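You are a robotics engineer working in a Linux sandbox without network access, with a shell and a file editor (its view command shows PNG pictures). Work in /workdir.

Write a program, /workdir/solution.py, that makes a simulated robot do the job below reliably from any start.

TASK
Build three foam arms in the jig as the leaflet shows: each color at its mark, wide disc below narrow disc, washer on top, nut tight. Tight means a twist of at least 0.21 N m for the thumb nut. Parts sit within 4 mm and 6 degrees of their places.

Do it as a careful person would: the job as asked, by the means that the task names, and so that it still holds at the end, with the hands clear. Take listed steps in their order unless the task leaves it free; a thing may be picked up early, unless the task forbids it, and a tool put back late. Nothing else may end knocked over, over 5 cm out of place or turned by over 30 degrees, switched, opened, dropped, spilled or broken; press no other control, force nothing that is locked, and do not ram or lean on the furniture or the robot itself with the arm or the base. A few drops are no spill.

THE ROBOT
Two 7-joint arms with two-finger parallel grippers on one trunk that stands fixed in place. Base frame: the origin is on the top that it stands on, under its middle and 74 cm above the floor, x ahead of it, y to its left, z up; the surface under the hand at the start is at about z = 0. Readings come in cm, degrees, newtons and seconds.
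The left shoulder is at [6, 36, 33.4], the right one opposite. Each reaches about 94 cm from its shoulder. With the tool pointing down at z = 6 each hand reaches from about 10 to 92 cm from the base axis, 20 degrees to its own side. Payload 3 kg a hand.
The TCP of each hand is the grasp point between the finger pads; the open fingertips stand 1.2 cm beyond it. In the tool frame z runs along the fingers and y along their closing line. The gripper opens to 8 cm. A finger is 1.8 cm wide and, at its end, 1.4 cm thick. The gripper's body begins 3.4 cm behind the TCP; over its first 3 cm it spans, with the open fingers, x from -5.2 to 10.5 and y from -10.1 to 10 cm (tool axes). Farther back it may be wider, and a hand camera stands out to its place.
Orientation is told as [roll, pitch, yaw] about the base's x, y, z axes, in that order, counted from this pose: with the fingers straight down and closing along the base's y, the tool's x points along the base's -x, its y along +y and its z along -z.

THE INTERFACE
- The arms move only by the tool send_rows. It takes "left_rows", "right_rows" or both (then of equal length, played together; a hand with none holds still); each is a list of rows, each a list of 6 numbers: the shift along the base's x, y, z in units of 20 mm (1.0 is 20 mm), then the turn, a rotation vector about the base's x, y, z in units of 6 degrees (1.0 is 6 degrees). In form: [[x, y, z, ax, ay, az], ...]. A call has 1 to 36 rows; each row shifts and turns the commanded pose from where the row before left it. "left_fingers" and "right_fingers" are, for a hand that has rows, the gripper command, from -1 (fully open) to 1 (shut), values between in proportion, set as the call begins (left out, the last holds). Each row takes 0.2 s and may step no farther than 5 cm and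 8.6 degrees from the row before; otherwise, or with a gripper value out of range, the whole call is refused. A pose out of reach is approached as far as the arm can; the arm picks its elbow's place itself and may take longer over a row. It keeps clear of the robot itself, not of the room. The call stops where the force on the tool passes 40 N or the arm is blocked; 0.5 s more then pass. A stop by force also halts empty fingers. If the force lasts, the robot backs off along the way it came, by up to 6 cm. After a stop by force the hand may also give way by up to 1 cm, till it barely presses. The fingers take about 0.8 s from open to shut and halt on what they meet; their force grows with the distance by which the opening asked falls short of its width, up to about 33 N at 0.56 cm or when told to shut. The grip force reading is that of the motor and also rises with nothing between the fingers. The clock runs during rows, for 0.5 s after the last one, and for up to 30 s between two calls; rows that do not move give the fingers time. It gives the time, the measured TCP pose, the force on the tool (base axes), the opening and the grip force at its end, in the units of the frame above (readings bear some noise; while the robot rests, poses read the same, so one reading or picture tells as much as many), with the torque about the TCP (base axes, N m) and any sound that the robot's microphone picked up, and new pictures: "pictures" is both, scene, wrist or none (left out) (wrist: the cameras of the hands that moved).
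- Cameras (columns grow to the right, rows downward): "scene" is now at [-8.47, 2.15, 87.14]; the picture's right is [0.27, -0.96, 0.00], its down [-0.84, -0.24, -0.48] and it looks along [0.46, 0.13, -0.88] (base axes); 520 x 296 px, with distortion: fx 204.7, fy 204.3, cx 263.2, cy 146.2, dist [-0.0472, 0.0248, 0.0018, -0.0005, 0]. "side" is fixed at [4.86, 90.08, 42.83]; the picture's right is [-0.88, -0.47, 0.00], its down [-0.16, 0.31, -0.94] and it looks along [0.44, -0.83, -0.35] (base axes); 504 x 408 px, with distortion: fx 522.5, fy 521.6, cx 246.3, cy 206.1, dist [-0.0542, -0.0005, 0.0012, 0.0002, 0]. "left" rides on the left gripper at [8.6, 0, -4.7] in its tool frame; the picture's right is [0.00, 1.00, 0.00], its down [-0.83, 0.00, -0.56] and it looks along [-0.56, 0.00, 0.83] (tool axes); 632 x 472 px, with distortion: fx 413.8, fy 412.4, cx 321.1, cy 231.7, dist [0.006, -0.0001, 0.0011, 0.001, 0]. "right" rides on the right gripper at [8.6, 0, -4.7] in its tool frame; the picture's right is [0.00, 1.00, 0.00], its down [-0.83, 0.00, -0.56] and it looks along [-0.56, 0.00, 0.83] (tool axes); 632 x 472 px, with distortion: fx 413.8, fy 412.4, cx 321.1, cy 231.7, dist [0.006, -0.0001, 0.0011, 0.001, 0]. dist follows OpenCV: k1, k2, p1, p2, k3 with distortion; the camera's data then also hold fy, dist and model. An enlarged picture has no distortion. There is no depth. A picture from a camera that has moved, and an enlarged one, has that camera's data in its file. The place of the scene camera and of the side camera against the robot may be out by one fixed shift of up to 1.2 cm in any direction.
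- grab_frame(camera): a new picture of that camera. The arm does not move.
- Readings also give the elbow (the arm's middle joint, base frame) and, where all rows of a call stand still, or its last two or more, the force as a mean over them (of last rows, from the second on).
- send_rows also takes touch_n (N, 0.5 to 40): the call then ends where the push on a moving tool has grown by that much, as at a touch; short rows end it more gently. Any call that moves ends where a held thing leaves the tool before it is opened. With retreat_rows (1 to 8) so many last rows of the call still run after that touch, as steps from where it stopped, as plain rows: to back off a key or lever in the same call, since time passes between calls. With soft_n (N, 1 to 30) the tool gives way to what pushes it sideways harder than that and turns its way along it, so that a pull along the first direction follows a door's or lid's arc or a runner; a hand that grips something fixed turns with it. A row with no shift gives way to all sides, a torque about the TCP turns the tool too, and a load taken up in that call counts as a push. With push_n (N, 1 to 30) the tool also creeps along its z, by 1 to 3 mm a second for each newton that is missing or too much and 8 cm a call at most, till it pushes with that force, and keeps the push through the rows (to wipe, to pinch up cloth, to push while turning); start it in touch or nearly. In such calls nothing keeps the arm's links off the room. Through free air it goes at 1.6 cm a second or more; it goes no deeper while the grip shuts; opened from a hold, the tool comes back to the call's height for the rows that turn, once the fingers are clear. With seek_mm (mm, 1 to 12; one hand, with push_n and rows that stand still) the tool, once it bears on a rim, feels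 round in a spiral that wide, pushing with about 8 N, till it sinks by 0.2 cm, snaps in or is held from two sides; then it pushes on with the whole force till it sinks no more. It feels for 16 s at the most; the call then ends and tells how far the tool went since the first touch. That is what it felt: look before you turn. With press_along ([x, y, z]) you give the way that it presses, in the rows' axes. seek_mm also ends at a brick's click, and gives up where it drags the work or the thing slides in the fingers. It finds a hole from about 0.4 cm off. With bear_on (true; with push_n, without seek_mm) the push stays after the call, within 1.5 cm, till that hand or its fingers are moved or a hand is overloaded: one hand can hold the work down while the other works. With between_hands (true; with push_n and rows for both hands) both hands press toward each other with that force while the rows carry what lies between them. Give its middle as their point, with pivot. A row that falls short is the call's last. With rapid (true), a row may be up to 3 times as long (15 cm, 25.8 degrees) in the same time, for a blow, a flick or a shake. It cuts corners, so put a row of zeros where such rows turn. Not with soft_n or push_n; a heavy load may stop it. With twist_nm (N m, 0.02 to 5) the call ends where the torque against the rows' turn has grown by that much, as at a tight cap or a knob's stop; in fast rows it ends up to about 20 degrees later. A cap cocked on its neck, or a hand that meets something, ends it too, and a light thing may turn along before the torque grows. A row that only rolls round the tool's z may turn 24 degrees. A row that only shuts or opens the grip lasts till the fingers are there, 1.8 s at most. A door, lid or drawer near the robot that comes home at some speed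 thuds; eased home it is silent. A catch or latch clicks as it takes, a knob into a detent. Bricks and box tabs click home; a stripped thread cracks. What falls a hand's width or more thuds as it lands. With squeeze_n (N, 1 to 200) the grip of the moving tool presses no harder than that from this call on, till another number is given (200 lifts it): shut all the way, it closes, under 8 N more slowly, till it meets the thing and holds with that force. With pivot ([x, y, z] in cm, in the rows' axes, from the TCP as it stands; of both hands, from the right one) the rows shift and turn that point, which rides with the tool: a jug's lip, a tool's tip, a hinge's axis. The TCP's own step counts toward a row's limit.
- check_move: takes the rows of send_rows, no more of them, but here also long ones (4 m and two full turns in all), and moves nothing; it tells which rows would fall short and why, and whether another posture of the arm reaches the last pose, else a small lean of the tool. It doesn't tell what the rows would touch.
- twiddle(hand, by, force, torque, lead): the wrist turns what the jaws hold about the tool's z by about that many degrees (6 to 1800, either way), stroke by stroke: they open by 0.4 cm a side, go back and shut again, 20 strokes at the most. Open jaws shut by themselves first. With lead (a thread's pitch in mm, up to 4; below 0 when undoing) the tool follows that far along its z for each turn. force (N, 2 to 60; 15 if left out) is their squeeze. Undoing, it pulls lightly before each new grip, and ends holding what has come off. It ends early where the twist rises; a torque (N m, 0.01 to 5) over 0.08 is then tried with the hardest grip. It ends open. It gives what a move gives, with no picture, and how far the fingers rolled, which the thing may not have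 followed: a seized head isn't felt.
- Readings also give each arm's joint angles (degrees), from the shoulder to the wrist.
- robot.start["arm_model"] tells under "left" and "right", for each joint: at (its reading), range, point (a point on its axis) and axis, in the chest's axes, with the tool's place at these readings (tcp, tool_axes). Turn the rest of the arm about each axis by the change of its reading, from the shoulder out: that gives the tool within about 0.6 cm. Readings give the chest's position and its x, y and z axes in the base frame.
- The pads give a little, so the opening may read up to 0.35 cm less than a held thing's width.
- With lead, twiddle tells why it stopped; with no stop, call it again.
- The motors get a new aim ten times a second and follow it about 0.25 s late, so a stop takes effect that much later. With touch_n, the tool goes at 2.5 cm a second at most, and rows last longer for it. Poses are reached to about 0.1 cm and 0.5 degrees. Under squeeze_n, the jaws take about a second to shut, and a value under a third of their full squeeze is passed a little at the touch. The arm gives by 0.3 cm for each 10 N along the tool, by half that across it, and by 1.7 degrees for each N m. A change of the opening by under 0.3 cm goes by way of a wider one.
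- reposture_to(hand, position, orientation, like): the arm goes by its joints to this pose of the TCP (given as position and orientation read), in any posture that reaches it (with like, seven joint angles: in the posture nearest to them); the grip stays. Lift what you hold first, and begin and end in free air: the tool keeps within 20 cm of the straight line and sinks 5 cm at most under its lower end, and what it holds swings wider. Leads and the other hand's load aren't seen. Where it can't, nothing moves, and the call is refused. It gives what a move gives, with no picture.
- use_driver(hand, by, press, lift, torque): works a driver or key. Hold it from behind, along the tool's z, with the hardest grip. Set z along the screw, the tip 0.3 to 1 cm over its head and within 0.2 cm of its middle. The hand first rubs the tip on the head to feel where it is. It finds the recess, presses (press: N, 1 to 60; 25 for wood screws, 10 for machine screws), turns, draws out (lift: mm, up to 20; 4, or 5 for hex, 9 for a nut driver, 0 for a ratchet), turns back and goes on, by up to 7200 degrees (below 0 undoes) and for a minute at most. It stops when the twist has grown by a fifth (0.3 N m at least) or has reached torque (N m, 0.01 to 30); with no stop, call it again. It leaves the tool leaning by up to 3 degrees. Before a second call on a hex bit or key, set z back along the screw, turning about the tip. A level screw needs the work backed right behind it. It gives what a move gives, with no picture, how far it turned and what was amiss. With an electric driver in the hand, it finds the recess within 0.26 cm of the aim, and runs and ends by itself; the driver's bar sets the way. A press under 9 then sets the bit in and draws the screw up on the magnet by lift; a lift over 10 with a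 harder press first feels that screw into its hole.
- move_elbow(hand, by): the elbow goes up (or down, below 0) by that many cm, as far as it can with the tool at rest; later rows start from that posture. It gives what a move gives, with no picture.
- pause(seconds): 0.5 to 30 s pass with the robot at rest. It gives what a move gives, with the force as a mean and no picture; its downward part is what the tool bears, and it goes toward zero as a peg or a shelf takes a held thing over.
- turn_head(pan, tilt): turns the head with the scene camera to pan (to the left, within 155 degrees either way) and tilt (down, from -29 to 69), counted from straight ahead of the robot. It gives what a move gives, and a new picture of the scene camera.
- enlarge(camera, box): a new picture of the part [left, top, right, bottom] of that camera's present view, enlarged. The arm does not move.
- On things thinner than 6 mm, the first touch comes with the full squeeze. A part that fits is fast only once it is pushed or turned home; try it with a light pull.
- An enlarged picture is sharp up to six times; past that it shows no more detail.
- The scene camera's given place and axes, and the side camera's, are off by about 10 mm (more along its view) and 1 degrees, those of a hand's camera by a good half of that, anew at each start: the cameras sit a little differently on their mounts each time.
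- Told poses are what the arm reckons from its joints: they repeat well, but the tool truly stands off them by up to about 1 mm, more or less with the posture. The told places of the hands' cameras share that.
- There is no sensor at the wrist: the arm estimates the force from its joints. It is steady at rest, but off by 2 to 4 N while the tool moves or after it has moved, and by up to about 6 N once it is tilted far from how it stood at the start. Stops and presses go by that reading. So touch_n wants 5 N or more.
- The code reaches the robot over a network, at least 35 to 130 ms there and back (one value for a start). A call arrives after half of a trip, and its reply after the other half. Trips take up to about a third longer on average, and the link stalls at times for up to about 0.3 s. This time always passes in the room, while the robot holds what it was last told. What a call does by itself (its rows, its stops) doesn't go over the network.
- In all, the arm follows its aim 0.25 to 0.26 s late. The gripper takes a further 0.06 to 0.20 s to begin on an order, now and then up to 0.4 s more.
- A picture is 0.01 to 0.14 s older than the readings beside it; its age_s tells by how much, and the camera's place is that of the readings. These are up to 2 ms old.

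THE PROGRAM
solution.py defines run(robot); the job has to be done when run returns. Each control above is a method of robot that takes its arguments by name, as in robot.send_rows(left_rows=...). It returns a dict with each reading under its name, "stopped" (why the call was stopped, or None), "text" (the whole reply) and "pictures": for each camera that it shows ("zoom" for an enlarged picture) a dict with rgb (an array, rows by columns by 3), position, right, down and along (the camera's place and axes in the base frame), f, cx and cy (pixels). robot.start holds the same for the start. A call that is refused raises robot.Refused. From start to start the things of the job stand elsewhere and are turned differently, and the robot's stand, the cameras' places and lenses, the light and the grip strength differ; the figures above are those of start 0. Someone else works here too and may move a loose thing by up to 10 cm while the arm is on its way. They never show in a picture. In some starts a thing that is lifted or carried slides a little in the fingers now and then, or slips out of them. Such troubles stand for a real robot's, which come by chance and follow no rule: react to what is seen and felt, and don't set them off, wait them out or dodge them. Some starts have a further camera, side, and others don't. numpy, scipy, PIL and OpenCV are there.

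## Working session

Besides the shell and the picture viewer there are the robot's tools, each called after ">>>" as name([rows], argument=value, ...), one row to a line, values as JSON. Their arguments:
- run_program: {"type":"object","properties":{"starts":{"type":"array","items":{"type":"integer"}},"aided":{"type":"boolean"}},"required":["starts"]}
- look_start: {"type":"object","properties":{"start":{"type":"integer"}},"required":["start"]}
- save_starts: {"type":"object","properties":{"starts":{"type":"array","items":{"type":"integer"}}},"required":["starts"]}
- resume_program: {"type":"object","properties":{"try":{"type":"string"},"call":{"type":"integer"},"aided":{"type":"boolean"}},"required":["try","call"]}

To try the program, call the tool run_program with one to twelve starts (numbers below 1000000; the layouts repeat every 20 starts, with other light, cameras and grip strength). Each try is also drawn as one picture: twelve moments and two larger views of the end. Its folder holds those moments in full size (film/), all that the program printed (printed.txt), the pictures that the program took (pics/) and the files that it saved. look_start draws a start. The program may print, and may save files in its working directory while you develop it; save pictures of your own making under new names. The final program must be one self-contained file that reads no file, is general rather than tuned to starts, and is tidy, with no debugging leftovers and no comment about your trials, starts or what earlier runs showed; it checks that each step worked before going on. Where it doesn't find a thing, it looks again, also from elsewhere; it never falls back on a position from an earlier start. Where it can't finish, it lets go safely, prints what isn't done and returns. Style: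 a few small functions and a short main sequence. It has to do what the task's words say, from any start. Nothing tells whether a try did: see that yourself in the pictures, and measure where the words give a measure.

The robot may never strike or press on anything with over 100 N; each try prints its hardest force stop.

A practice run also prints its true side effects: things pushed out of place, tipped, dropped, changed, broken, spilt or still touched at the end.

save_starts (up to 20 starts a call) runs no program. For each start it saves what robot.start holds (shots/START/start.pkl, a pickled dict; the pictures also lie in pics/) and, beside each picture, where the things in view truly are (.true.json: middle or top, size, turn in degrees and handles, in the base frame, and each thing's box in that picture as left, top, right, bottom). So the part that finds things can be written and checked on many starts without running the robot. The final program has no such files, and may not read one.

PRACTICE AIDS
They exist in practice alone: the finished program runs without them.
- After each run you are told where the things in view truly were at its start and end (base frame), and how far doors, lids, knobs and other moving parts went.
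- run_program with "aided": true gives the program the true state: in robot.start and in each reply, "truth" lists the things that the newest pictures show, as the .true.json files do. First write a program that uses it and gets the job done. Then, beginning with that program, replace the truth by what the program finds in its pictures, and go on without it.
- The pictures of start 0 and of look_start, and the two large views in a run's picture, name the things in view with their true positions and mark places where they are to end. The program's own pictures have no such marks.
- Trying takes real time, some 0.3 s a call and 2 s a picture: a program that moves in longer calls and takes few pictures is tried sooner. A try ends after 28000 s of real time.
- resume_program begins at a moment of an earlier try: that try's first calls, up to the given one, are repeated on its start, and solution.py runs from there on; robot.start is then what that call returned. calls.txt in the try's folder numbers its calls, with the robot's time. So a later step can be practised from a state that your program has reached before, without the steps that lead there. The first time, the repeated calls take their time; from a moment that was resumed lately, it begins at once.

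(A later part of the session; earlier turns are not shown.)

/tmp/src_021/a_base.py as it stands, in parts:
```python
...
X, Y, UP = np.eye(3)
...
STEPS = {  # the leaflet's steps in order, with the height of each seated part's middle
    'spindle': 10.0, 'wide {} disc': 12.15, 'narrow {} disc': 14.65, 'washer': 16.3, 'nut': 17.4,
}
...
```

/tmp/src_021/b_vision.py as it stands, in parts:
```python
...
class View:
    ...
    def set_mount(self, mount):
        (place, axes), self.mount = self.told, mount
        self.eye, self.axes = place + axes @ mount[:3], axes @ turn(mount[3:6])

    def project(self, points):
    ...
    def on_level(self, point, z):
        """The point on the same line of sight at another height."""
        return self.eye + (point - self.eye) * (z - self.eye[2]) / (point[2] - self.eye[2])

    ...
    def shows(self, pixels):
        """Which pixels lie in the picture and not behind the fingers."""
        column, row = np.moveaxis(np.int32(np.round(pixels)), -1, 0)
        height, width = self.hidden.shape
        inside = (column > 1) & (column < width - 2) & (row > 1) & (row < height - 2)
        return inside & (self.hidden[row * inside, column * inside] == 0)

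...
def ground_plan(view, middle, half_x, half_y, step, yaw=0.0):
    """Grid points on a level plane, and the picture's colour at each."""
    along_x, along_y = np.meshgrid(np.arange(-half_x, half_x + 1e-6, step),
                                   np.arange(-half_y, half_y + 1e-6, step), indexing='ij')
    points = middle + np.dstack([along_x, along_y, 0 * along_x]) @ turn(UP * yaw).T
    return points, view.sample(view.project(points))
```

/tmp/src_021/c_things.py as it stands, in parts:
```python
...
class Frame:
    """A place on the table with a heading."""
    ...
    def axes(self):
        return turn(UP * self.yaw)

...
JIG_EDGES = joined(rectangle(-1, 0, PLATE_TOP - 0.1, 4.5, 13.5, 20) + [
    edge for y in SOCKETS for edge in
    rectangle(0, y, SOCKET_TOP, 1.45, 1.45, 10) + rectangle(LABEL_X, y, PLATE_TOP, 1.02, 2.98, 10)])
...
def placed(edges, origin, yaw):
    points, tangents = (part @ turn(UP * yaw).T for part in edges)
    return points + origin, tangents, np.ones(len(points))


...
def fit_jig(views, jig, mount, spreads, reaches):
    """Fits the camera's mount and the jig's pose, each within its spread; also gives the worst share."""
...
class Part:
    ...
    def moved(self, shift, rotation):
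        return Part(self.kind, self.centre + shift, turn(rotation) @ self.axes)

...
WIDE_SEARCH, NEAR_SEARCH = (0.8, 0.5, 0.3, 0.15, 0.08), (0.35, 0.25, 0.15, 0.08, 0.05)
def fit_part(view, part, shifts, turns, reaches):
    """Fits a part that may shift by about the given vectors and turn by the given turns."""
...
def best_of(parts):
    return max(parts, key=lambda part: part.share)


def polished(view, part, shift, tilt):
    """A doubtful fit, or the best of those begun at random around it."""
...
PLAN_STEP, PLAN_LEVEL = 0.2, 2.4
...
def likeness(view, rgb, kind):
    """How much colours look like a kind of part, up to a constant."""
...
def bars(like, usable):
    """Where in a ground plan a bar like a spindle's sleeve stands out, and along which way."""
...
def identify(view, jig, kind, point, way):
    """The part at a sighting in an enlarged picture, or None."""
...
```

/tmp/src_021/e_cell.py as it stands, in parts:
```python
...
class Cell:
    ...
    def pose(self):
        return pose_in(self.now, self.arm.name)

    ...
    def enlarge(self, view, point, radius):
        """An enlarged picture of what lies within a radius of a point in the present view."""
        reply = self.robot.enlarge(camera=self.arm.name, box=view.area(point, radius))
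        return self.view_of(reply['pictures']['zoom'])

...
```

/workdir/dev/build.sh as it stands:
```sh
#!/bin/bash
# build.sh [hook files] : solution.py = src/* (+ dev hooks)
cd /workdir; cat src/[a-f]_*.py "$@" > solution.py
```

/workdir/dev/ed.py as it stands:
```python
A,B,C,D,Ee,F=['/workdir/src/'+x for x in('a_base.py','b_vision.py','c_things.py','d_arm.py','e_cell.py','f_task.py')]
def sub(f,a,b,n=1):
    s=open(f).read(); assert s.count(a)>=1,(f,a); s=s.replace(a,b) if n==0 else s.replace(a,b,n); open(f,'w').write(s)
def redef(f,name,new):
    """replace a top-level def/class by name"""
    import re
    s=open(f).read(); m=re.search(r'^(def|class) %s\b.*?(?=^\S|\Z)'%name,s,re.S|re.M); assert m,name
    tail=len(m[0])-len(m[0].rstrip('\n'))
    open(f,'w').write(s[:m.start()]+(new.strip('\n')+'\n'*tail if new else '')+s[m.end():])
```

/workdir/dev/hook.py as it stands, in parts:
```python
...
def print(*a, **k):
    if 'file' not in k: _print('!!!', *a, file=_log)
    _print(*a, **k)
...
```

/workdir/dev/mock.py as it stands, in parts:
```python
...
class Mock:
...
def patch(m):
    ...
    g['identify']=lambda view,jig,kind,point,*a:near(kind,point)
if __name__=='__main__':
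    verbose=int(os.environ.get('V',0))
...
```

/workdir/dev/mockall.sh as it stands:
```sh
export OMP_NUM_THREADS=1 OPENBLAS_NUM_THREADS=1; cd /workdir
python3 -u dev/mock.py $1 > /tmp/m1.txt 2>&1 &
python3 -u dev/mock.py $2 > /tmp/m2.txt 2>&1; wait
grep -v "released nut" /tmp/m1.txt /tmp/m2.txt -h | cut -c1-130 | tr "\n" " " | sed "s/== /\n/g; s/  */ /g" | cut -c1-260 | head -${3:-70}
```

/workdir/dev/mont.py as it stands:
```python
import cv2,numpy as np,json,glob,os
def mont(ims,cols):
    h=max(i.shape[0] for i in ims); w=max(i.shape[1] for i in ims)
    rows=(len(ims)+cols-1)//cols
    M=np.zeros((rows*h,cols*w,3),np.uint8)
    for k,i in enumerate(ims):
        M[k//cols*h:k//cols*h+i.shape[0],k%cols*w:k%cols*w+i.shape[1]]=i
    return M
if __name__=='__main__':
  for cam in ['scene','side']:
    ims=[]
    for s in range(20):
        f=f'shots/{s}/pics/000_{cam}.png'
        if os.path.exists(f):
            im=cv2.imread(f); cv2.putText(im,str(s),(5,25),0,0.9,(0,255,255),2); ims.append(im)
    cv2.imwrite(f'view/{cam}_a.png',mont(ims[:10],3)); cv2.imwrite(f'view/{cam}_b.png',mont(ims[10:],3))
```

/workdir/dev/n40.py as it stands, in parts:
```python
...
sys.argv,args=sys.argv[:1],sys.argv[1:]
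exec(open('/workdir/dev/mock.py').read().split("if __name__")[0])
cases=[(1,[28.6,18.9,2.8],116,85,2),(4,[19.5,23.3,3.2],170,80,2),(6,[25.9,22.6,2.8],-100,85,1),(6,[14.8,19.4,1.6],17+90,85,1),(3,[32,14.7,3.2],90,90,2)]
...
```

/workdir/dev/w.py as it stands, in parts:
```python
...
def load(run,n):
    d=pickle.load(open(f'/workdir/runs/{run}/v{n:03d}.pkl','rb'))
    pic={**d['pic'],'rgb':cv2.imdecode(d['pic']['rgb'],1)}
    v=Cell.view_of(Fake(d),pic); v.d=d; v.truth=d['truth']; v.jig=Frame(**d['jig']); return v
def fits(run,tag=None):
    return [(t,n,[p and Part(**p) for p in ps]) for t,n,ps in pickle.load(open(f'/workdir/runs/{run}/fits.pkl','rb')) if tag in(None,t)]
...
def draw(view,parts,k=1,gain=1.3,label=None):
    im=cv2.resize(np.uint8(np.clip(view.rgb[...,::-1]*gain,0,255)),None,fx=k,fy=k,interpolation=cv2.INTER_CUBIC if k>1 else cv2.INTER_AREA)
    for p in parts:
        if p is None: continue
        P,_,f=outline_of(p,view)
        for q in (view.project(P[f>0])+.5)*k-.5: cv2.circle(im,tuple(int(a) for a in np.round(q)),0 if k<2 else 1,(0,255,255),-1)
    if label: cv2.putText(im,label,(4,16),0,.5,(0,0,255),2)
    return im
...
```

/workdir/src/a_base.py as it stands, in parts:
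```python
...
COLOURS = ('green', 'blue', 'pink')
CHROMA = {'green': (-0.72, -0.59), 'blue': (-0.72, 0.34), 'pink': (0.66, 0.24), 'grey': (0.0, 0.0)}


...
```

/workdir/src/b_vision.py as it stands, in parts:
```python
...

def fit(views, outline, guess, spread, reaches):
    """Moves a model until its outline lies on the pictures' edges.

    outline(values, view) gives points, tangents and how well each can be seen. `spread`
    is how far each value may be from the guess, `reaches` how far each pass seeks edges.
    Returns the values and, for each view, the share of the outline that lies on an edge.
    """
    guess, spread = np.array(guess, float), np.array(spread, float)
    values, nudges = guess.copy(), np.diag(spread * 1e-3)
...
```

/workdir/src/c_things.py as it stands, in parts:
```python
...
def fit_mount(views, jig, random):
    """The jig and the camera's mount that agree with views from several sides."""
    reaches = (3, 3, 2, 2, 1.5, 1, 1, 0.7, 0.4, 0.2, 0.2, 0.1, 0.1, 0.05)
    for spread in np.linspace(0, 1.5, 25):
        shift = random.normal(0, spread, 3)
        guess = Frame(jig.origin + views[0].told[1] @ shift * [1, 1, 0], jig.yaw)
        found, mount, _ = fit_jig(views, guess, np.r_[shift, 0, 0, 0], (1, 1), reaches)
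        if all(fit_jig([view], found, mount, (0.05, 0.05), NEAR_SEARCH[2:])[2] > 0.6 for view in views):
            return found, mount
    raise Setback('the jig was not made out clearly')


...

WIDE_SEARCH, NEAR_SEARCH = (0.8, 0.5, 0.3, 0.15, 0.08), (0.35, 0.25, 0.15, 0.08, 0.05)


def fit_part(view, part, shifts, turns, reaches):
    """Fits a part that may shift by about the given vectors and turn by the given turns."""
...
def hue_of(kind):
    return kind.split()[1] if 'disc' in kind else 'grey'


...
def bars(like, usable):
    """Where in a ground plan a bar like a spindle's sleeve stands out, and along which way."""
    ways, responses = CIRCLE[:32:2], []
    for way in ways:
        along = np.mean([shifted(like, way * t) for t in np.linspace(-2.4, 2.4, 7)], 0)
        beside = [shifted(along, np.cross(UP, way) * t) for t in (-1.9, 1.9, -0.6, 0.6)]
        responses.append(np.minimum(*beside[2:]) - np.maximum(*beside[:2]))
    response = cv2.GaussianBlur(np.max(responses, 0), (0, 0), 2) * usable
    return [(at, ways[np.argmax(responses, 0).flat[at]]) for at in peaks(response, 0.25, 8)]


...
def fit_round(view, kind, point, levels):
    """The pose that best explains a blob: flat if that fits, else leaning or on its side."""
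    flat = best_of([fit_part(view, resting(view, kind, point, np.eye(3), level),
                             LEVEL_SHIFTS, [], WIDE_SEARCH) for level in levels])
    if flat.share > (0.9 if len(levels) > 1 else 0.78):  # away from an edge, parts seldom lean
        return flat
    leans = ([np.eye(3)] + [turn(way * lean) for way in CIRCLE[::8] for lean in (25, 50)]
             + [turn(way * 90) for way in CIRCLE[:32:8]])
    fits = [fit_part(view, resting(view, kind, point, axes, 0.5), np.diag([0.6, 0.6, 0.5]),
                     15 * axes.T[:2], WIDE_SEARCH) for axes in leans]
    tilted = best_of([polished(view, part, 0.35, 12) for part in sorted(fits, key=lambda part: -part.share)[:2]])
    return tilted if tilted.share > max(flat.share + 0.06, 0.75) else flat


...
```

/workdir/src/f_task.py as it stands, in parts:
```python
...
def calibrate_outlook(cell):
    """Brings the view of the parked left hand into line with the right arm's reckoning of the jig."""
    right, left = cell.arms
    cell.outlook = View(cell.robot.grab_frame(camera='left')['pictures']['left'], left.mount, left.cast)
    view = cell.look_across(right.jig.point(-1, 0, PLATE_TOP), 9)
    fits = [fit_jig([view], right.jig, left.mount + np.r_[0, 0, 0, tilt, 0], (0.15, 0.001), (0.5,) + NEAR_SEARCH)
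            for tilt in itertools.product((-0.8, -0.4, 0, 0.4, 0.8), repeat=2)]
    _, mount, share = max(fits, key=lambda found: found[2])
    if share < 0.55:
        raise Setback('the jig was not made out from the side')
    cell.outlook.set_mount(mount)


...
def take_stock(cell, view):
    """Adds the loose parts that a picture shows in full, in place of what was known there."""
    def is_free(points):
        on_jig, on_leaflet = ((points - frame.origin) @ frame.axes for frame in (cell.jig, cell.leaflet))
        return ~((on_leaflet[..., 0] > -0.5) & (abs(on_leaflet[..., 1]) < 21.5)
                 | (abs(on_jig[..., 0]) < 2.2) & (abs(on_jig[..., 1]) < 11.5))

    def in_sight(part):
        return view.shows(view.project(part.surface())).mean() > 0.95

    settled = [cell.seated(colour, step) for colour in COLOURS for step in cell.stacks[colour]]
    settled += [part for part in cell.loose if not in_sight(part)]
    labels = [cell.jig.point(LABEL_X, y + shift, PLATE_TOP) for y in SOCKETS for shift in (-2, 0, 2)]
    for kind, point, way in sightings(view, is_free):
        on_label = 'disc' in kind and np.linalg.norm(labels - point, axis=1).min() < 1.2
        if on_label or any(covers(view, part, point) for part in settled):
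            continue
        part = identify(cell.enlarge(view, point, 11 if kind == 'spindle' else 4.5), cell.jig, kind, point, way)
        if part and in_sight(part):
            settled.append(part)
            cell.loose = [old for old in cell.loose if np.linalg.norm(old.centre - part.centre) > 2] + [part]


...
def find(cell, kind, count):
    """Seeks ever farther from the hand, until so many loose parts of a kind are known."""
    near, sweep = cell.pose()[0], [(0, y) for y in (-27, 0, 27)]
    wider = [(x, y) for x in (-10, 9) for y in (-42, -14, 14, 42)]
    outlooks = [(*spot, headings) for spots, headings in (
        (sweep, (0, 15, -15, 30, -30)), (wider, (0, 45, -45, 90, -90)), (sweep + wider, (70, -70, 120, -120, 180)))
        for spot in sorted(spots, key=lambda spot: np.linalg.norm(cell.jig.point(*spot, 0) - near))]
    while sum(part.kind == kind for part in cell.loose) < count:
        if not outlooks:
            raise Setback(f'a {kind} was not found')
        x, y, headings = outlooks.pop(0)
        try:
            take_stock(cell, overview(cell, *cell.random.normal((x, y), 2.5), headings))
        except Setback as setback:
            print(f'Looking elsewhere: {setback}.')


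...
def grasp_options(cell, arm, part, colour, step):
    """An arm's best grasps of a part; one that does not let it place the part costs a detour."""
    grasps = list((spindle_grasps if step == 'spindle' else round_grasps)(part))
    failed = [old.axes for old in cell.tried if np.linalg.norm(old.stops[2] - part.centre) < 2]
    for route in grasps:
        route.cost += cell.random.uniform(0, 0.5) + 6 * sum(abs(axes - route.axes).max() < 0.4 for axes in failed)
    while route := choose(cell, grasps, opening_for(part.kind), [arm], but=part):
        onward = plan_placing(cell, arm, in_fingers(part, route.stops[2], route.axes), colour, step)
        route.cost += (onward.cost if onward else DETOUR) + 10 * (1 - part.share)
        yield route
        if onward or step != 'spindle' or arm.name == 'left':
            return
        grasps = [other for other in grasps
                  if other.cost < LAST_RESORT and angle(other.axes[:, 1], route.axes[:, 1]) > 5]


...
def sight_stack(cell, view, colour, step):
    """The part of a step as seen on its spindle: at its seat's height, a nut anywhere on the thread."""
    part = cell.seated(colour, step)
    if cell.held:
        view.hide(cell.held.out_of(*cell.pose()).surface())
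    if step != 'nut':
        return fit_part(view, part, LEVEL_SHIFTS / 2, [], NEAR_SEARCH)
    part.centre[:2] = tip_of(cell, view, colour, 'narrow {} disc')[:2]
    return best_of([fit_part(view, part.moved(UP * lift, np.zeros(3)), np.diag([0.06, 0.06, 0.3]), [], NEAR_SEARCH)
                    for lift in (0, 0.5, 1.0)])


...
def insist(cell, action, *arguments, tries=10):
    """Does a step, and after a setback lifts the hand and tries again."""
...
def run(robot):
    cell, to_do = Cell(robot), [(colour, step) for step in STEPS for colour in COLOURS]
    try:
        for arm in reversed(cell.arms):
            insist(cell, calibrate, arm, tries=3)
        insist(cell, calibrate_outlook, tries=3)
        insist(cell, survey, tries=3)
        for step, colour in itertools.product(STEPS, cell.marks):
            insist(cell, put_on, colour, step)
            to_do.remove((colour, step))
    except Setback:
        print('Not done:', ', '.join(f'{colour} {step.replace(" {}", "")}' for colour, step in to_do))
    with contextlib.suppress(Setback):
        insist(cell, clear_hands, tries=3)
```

```bash
cd /workdir && cat > /tmp/e.py <<'EOF'
import sys; sys.path.insert(0,'/workdir/dev')
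from ed import *
sub(A,"""CHROMA = {'green': (-0.72, -0.59), 'blue': (-0.72, 0.34), 'pink': (0.66, 0.24), 'grey': (0.0, 0.0)}""",
"""CHROMA = {'green': (-0.72, -0.59), 'blue': (-0.72, 0.34), 'pink': (0.66, 0.24),
          'spindle': (0.05, -0.07), 'washer': (0.0, 0.0), 'nut': (0.0, 0.0)}""")
sub(C,"if 'disc' in kind else 'grey'","if 'disc' in kind else kind")
sub(C,"peaks(response, 0.25, 8)","peaks(response, 0.19, 8)")
EOF
python3 /tmp/e.py; cat > dev/n39.py <<'EOF'
import sys; sys.path.insert(0,'/workdir/dev')
exec(open('/workdir/dev/w.py').read())
_peaks=peaks
def peaks(r,least,most):
    global R; R=r; return _peaks(r,least,most)
def resp(v):
    points, rgb = ground_plan(v, v.on_level(v.eye + v.axes[:, 2], PLAN_LEVEL), 28, 36, PLAN_STEP)
    on=(points-v.jig.origin)
    usable=v.shows(v.project(points))&(on[...,0]<17)&~((abs(on[...,0])<2.2)&(abs(on[...,1])<11.5))
    b=bars(cv2.GaussianBlur(likeness(v,rgb,'spindle'),(0,0),.8),usable)
    return [(round(float(R.flat[at]),2),points.reshape(-1,3)[at],w) for at,w in b]
c=np.array([15.2,16.6,1.5])
for n in (136,187,255,288,325):
    v=load('021_start66',n); r=resp(v); print(n,[(i,x[0]) for i,x in enumerate(r) if np.linalg.norm((x[1]-c)[:2])<2.5],len(r),end='; ')
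print()
for run in sorted(glob.glob('/workdir/runs/02[01]_start*'))[::2]:
    run=run.split('/')[-1]; out=[]
    for n in range(12,60):
        d=pickle.load(open(f'/workdir/runs/{run}/v{n:03d}.pkl','rb'))
        if d['pic']['f']<450 and d['pic']['position'][2]>38 and d['hand']!='watch':
            v=load(run,n); r=resp(v); out.append(([(i,x[0]) for i,x in enumerate(r) if abs(x[1][1]-v.jig.origin[1]-27.5)<2.5 and -14<x[1][0]-v.jig.origin[0]<3],len(r)))
    print(run,out[:1])
EOF
OMP_NUM_THREADS=1 python3 -u dev/n39.py
```

```text
136 [(7, 0.24)] 8; 187 [] 8; 255 [(2, 0.27)] 3; 288 [(5, 0.22)] 8; 325 [] 8; 
020_start40 [([(0, 0.46), (1, 0.39), (4, 0.32)], 8)]
020_start44 [([(0, 0.43), (4, 0.33)], 8)]
020_start47 [([(0, 0.44), (1, 0.38), (6, 0.27)], 8)]
020_start50 [([(0, 0.43), (2, 0.33)], 8)]
020_start53 [([(0, 0.45), (1, 0.36), (5, 0.27)], 7)]
020_start57 [([(0, 0.53), (1, 0.47), (2, 0.44)], 6)]
021_start60 [([(0, 0.46), (1, 0.39), (4, 0.32)], 8)]
021_start62 [([(0, 0.43), (1, 0.36), (7, 0.27)], 8)]
021_start64 [([(0, 0.43), (4, 0.34)], 8)]
021_start66 [([(0, 0.45), (2, 0.37), (7, 0.28)], 8)]
021_start68 [([(0, 0.44), (1, 0.35), (5, 0.27)], 8)]
021_start70 [([(0, 0.44), (2, 0.35), (7, 0.27)], 8)]
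```

```bash
cd /workdir && cp /tmp/src_021/a_base.py /tmp/src_021/c_things.py src/ && diff -r /tmp/src_021 src | grep -c "^[<>]"; awk 'length>110{print FILENAME": "FNR" "length}' src/*.py; grep -n "jig was not made out" -B3 runs/021_start65/log.txt | cut -c1-150 | head; W=150 bash dev/lg.sh 021_start65 0 80 "#" | head
```

```text
23
src/c_things.py: 334 113
src/f_task.py: 48 113
src/f_task.py: 84 112
src/f_task.py: 105 115
src/f_task.py: 187 114
src/f_task.py: 462 115
15-  27.9    #21 repost r 0 {} [34.69, 13.46, 18.26] q [ 54  19   3 115  13  55  48] F [-1.0, 0.0, -0.8] Mz 0.0 w 8.01
16-  34.4    #23 repost r 0 {} [35.05, 17.14, 17.73] q [  22   28   42  114  -25   48 -192] F [-1.8, -0.3, 0.6] Mz -0.07 w 8.01
17-  34.4 calibrate raised; last view 10
18:!!! At 34 s: the jig was not made out clearly.
 0.0 DROPS True
 15.2 calibrate left [35.98 5.04 0.06] 0.15 mount [ 0.18 0.16 0.18 -0.22 0.37 -0.15] cast [ 0.04 -0.03] {green: 9.0, blue: 0.0, pink: -9.0}
 34.4 calibrate raised; last view 10
!!! At 34 s: the jig was not made out clearly.
 63.9 calibrate right [35.98 5.02 0.05] 0.00 mount [-0.54 -0.07 -0.58 0.22 0.28 0.41] cast [0.03 0. ] {green: 9.0, blue: 0.0, pink: -9.0}
 63.9 calibrate_outlook v16 [-0.05 0.08 -0.26 -0.01 -0.02 0.2 ]
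 74.3 identify v18 spindle [36.95 32.46 2.4 ] -> spindle [36.97 30.09 3.69] tilt 89.8 sh 0.82 ERR [-0.03 0.09 0.09] tt 90
 74.3 identify v19 spindle [30.15 32.46 2.4 ] -> spindle [30.47 30.04 3.51] tilt 89.2 sh 0.92 ERR [-0.03 0.04 -0.09] tt 90
 74.3 identify v20 spindle [47.35 24.06 2.4 ] -> None
 74.3 identify v21 spindle [42.55 31.86 2.4 ] -> None
```

```bash
cd /workdir && cat > dev/n41.py <<'EOF'
import sys; sys.path.insert(0,'/workdir/dev')
exec(open('/workdir/dev/w.py').read())
run='021_start65'
views=[load(run,n) for n in range(6,11)]
good=np.array([-0.54,-0.07,-0.58,0.22,0.28,0.41]); jig=Frame(np.array([35.98,5.02,.05]),0)
f,m,s=fit_jig(views,jig,good,(1,1),(0.2,0.2,0.1,0.1,0.05)); print(f,m,s,[round(fit_jig([v],f,m,(.05,.05),NEAR_SEARCH[2:])[2],2) for v in views])
ims=[]
for v in views:
    v.set_mount(m); im=draw(v,[],1)
    for q in v.project(placed(JIG_EDGES,f.origin,f.yaw)[0]): cv2.circle(im,tuple(int(a) for a in np.round(q)),0,(0,255,255),-1)
    ims.append(cv2.resize(im,None,fx=.7,fy=.7,interpolation=cv2.INTER_AREA))
cv2.imwrite('/workdir/m.png',mont(ims,3))
j0=views[1].jig; print(j0,views[1].d['mount'])
rng=np.random.default_rng(1)
reaches = (3, 3, 2, 2, 1.5, 1, 1, 0.7, 0.4, 0.2, 0.2, 0.1, 0.1, 0.05)
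for spread in np.linspace(0,1.5,8):
    shift = rng.normal(0, spread, 3)
    guess = Frame(j0.origin + views[0].told[1] @ shift * [1, 1, 0], j0.yaw)
    found, mount, _ = fit_jig(views, guess, np.r_[shift, 0, 0, 0], (1, 1), reaches)
    print(found.origin,mount,np.array([fit_jig([v],found,mount,(.05,.05),NEAR_SEARCH[2:])[2] for v in views]))
EOF
OMP_NUM_THREADS=1 python3 -u dev/n41.py
```

```text
Frame(origin=array([36.02,  5.06,  0.09]), yaw=np.float64(-0.0934996095041892)) [-0.45 -0.05 -0.58  0.15  0.15  0.47] 0.5401249220885802 [np.float64(0.94), np.float64(0.54), np.float64(0.99), np.float64(0.92), np.float64(0.96)]
Frame(origin=array([36.16,  5.45, -0.01]), yaw=np.float64(0.4524033837726271)) [-0.    0.04 -0.46  0.07  0.07  0.01]
[36.02  5.07  0.01] [-0.44 -0.11 -0.51  0.06  0.15  0.48] [0.94 0.53 0.99 0.92 0.95]
[36.02  5.07  0.01] [-0.44 -0.11 -0.51  0.06  0.15  0.48] [0.94 0.53 0.99 0.92 0.95]
[36.02  5.07  0.01] [-0.44 -0.11 -0.51  0.06  0.15  0.48] [0.94 0.53 0.99 0.92 0.95]
[36.02  5.07  0.01] [-0.44 -0.11 -0.51  0.06  0.15  0.48] [0.94 0.53 0.99 0.92 0.95]
[36.02  5.07  0.01] [-0.44 -0.11 -0.51  0.06  0.15  0.48] [0.94 0.53 0.99 0.92 0.95]
[36.02  5.07  0.01] [-0.44 -0.11 -0.51  0.06  0.15  0.48] [0.94 0.53 0.99 0.92 0.95]
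[36.02  5.07  0.01] [-0.44 -0.11 -0.51  0.06  0.15  0.48] [0.94 0.53 0.99 0.92 0.95]
[37.73  5.22 -0.01] [-0.4   1.41  0.06 -0.11  0.37  0.51] [0.78 0.21 0.97 0.93 0.18]
```

View /workdir/m.png

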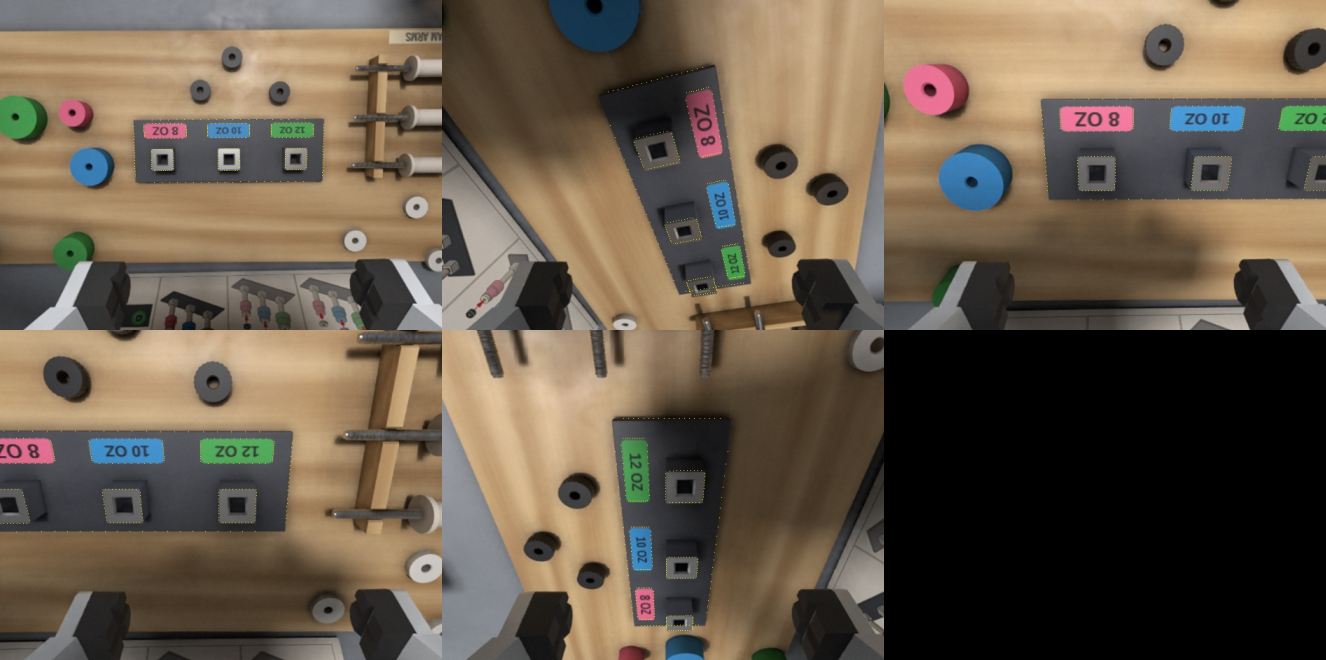

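```bash
cd /workdir && cat > /tmp/e.py <<'EOF'
import sys; sys.path.insert(0,'/workdir/dev')
from ed import *
sub(C,"NEAR_SEARCH[2:])[2] > 0.6 for view in views","NEAR_SEARCH[2:])[2] > 0.5 for view in views")
sub(C,"""    tilted = best_of([polished(view, part, 0.35, 12) for part in sorted(fits, key=lambda part: -part.share)[:2]])
""","""    fits.sort(key=lambda part: -part.share)
    tilted = best_of([polished(view, part, 0.35, 12) for part in fits[:2]])
""")
sub(F,"""    fits = [fit_jig([view], right.jig, left.mount + np.r_[0, 0, 0, tilt, 0], (0.15, 0.001), (0.5,) + NEAR_SEARCH)
            for tilt in itertools.product((-0.8, -0.4, 0, 0.4, 0.8), repeat=2)]
""","""    fits = [fit_jig([view], right.jig, left.mount + np.r_[0, 0, 0, tilt, 0], (0.15, 0.001), MIDDLE_SEARCH)
            for tilt in itertools.product((-0.8, -0.4, 0, 0.4, 0.8), repeat=2)]
""")
sub(F,"(0.5,) + NEAR_SEARCH","MIDDLE_SEARCH",0)
sub(C,"""WIDE_SEARCH, NEAR_SEARCH = (0.8, 0.5, 0.3, 0.15, 0.08), (0.35, 0.25, 0.15, 0.08, 0.05)


""","")
sub(B,"""def fit(views, outline""","""NEAR_SEARCH = (0.35, 0.25, 0.15, 0.08, 0.05)
MIDDLE_SEARCH, WIDE_SEARCH = (0.5,) + NEAR_SEARCH, (0.8, 0.5, 0.3, 0.15, 0.08)


def fit(views, outline""")
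sub(F,"""        part = identify(cell.enlarge(view, point, 11 if kind == 'spindle' else 4.5), cell.jig, kind, point, way)
""","""        enlarged = cell.enlarge(view, point, 11 if kind == 'spindle' else 4.5)
        part = identify(enlarged, cell.jig, kind, point, way)
""")
sub(F,"""    near, sweep = cell.pose()[0], [(0, y) for y in (-27, 0, 27)]
    wider = [(x, y) for x in (-10, 9) for y in (-42, -14, 14, 42)]
    outlooks = [(*spot, headings) for spots, headings in (
        (sweep, (0, 15, -15, 30, -30)), (wider, (0, 45, -45, 90, -90)), (sweep + wider, (70, -70, 120, -120, 180)))
        for spot in""","""    near, sweep = cell.pose()[0], [(0, y) for y in (-27, 0, 27)]
    wider = [(x, y) for x in (-10, 9) for y in (-42, -14, 14, 42)]
    rounds = ((sweep, (0, 15, -15, 30, -30)), (wider, (0, 45, -45, 90, -90)),
              (sweep + wider, (70, -70, 120, -120, 180)))
    outlooks = [(*spot, headings) for spots, headings in rounds
                for spot in""")
sub(F,"""        route.cost += cell.random.uniform(0, 0.5) + 6 * sum(abs(axes - route.axes).max() < 0.4 for axes in failed)
""","""        repeats = sum(abs(axes - route.axes).max() < 0.4 for axes in failed)
        route.cost += 6 * repeats + cell.random.uniform(0, 0.5)
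""")
sub(F,"""    return best_of([fit_part(view, part.moved(UP * lift, np.zeros(3)), np.diag([0.06, 0.06, 0.3]), [], NEAR_SEARCH)
                    for lift in (0, 0.5, 1.0)])
""","""    guesses = [part.moved(UP * lift, np.zeros(3)) for lift in (0, 0.5, 1.0)]
    return best_of([fit_part(view, guess, np.diag([0.06, 0.06, 0.3]), [], NEAR_SEARCH) for guess in guesses])
""")
sub(F,"insist(cell, calibrate, arm, tries=3)","insist(cell, calibrate, arm, tries=5)")
EOF
python3 /tmp/e.py; awk 'length>110{print FILENAME": "FNR" "length}' src/*.py; bash dev/mockall.sh "0 2" "17 5"; bash dev/build.sh dev/hook.py; rm -rf /tmp/src_022; cp -r src /tmp/src_022
```

```text
start 0 [36. 10. 0.] 15 time 768 calls 506 cpu 23 max 3.2 
start 2 [31. 0. 0.] 15 laid down nut [ 35. -23. 2.] tilt 0 At 569 s: the nut lay badly in the fingers. laid down nut [ 39. -23. 2.1] tilt 0 At 731 s: the nut lay badly in the fingers. time 858 calls 560 cpu 57 max 8.9 
start 17 [36. 15. 0.] 15 time 801 calls 519 cpu 38 max 5.2 
start 5 [36. 5. 0.] 15 time 762 calls 509 cpu 22 max 4.4 
```

```bash
cd /workdir && cat > dev/n42.py <<'EOF'
import sys
sys.argv,args=sys.argv[:1],sys.argv[1:]
exec(open('/workdir/dev/mock.py').read().split("if __name__")[0])
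_pp=plan_pick; depth=0
def plan_pick(cell,colour,step):
    global depth; depth+=1; r,p=_pp(cell,colour,step); depth-=1
    if not depth: print(colour,p.centre,r.arm.name,'%.1f'%r.cost,'z',r.axes[:,2].round(2).tolist(),'x',r.axes[:,0].round(2).tolist(),r.stops[2]-p.centre)
    return r,p
STEPS_ALL=STEPS
_po=put_on
def put_on(cell,colour,step):
    if step!='spindle': raise SystemExit
    _po(cell,colour,step)
m=Mock(int(args[0])); patch(m); run(m)
EOF
export OMP_NUM_THREADS=1; (python3 -u dev/n42.py 2 >/tmp/o1 2>&1 & python3 -u dev/n42.py 10 > /tmp/o2 2>&1; wait); cat /tmp/o1 /tmp/o2; grep -h "spindle lay badly" runs/02[01]*/log.txt | wc -l;  grep -l "spindle lay badly" runs/019*/log.txt runs/02[01]*/log.txt
```

```text
green [25.5 25.   3.6] right 45.8 z [0.0, 0.17, -0.98] x [0.0, -0.98, -0.17] [0.  0.6 0.4]
blue [19.  25.   3.6] right 20.7 z [-0.35, 0.17, -0.92] x [-0.06, -0.98, -0.16] [0.2 0.6 0.6]
pink [32.  25.   3.6] right 13.2 z [0.0, 0.09, -1.0] x [0.0, -1.0, -0.09] [0.  0.7 0.4]
green [25.5 25.   3.6] right 45.8 z [0.0, 0.17, -0.98] x [0.0, -0.98, -0.17] [0.  0.6 0.4]
blue [19.  25.   3.6] right 20.7 z [-0.35, 0.17, -0.92] x [-0.06, -0.98, -0.16] [0.2 0.6 0.6]
pink [32.  25.   3.6] right 13.5 z [0.0, 0.09, -1.0] x [0.0, -1.0, -0.09] [0.  0.7 0.4]
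3
runs/019_start22/log.txt
runs/020_start42/log.txt
runs/020_start45/log.txt
runs/021_start62/log.txt
```

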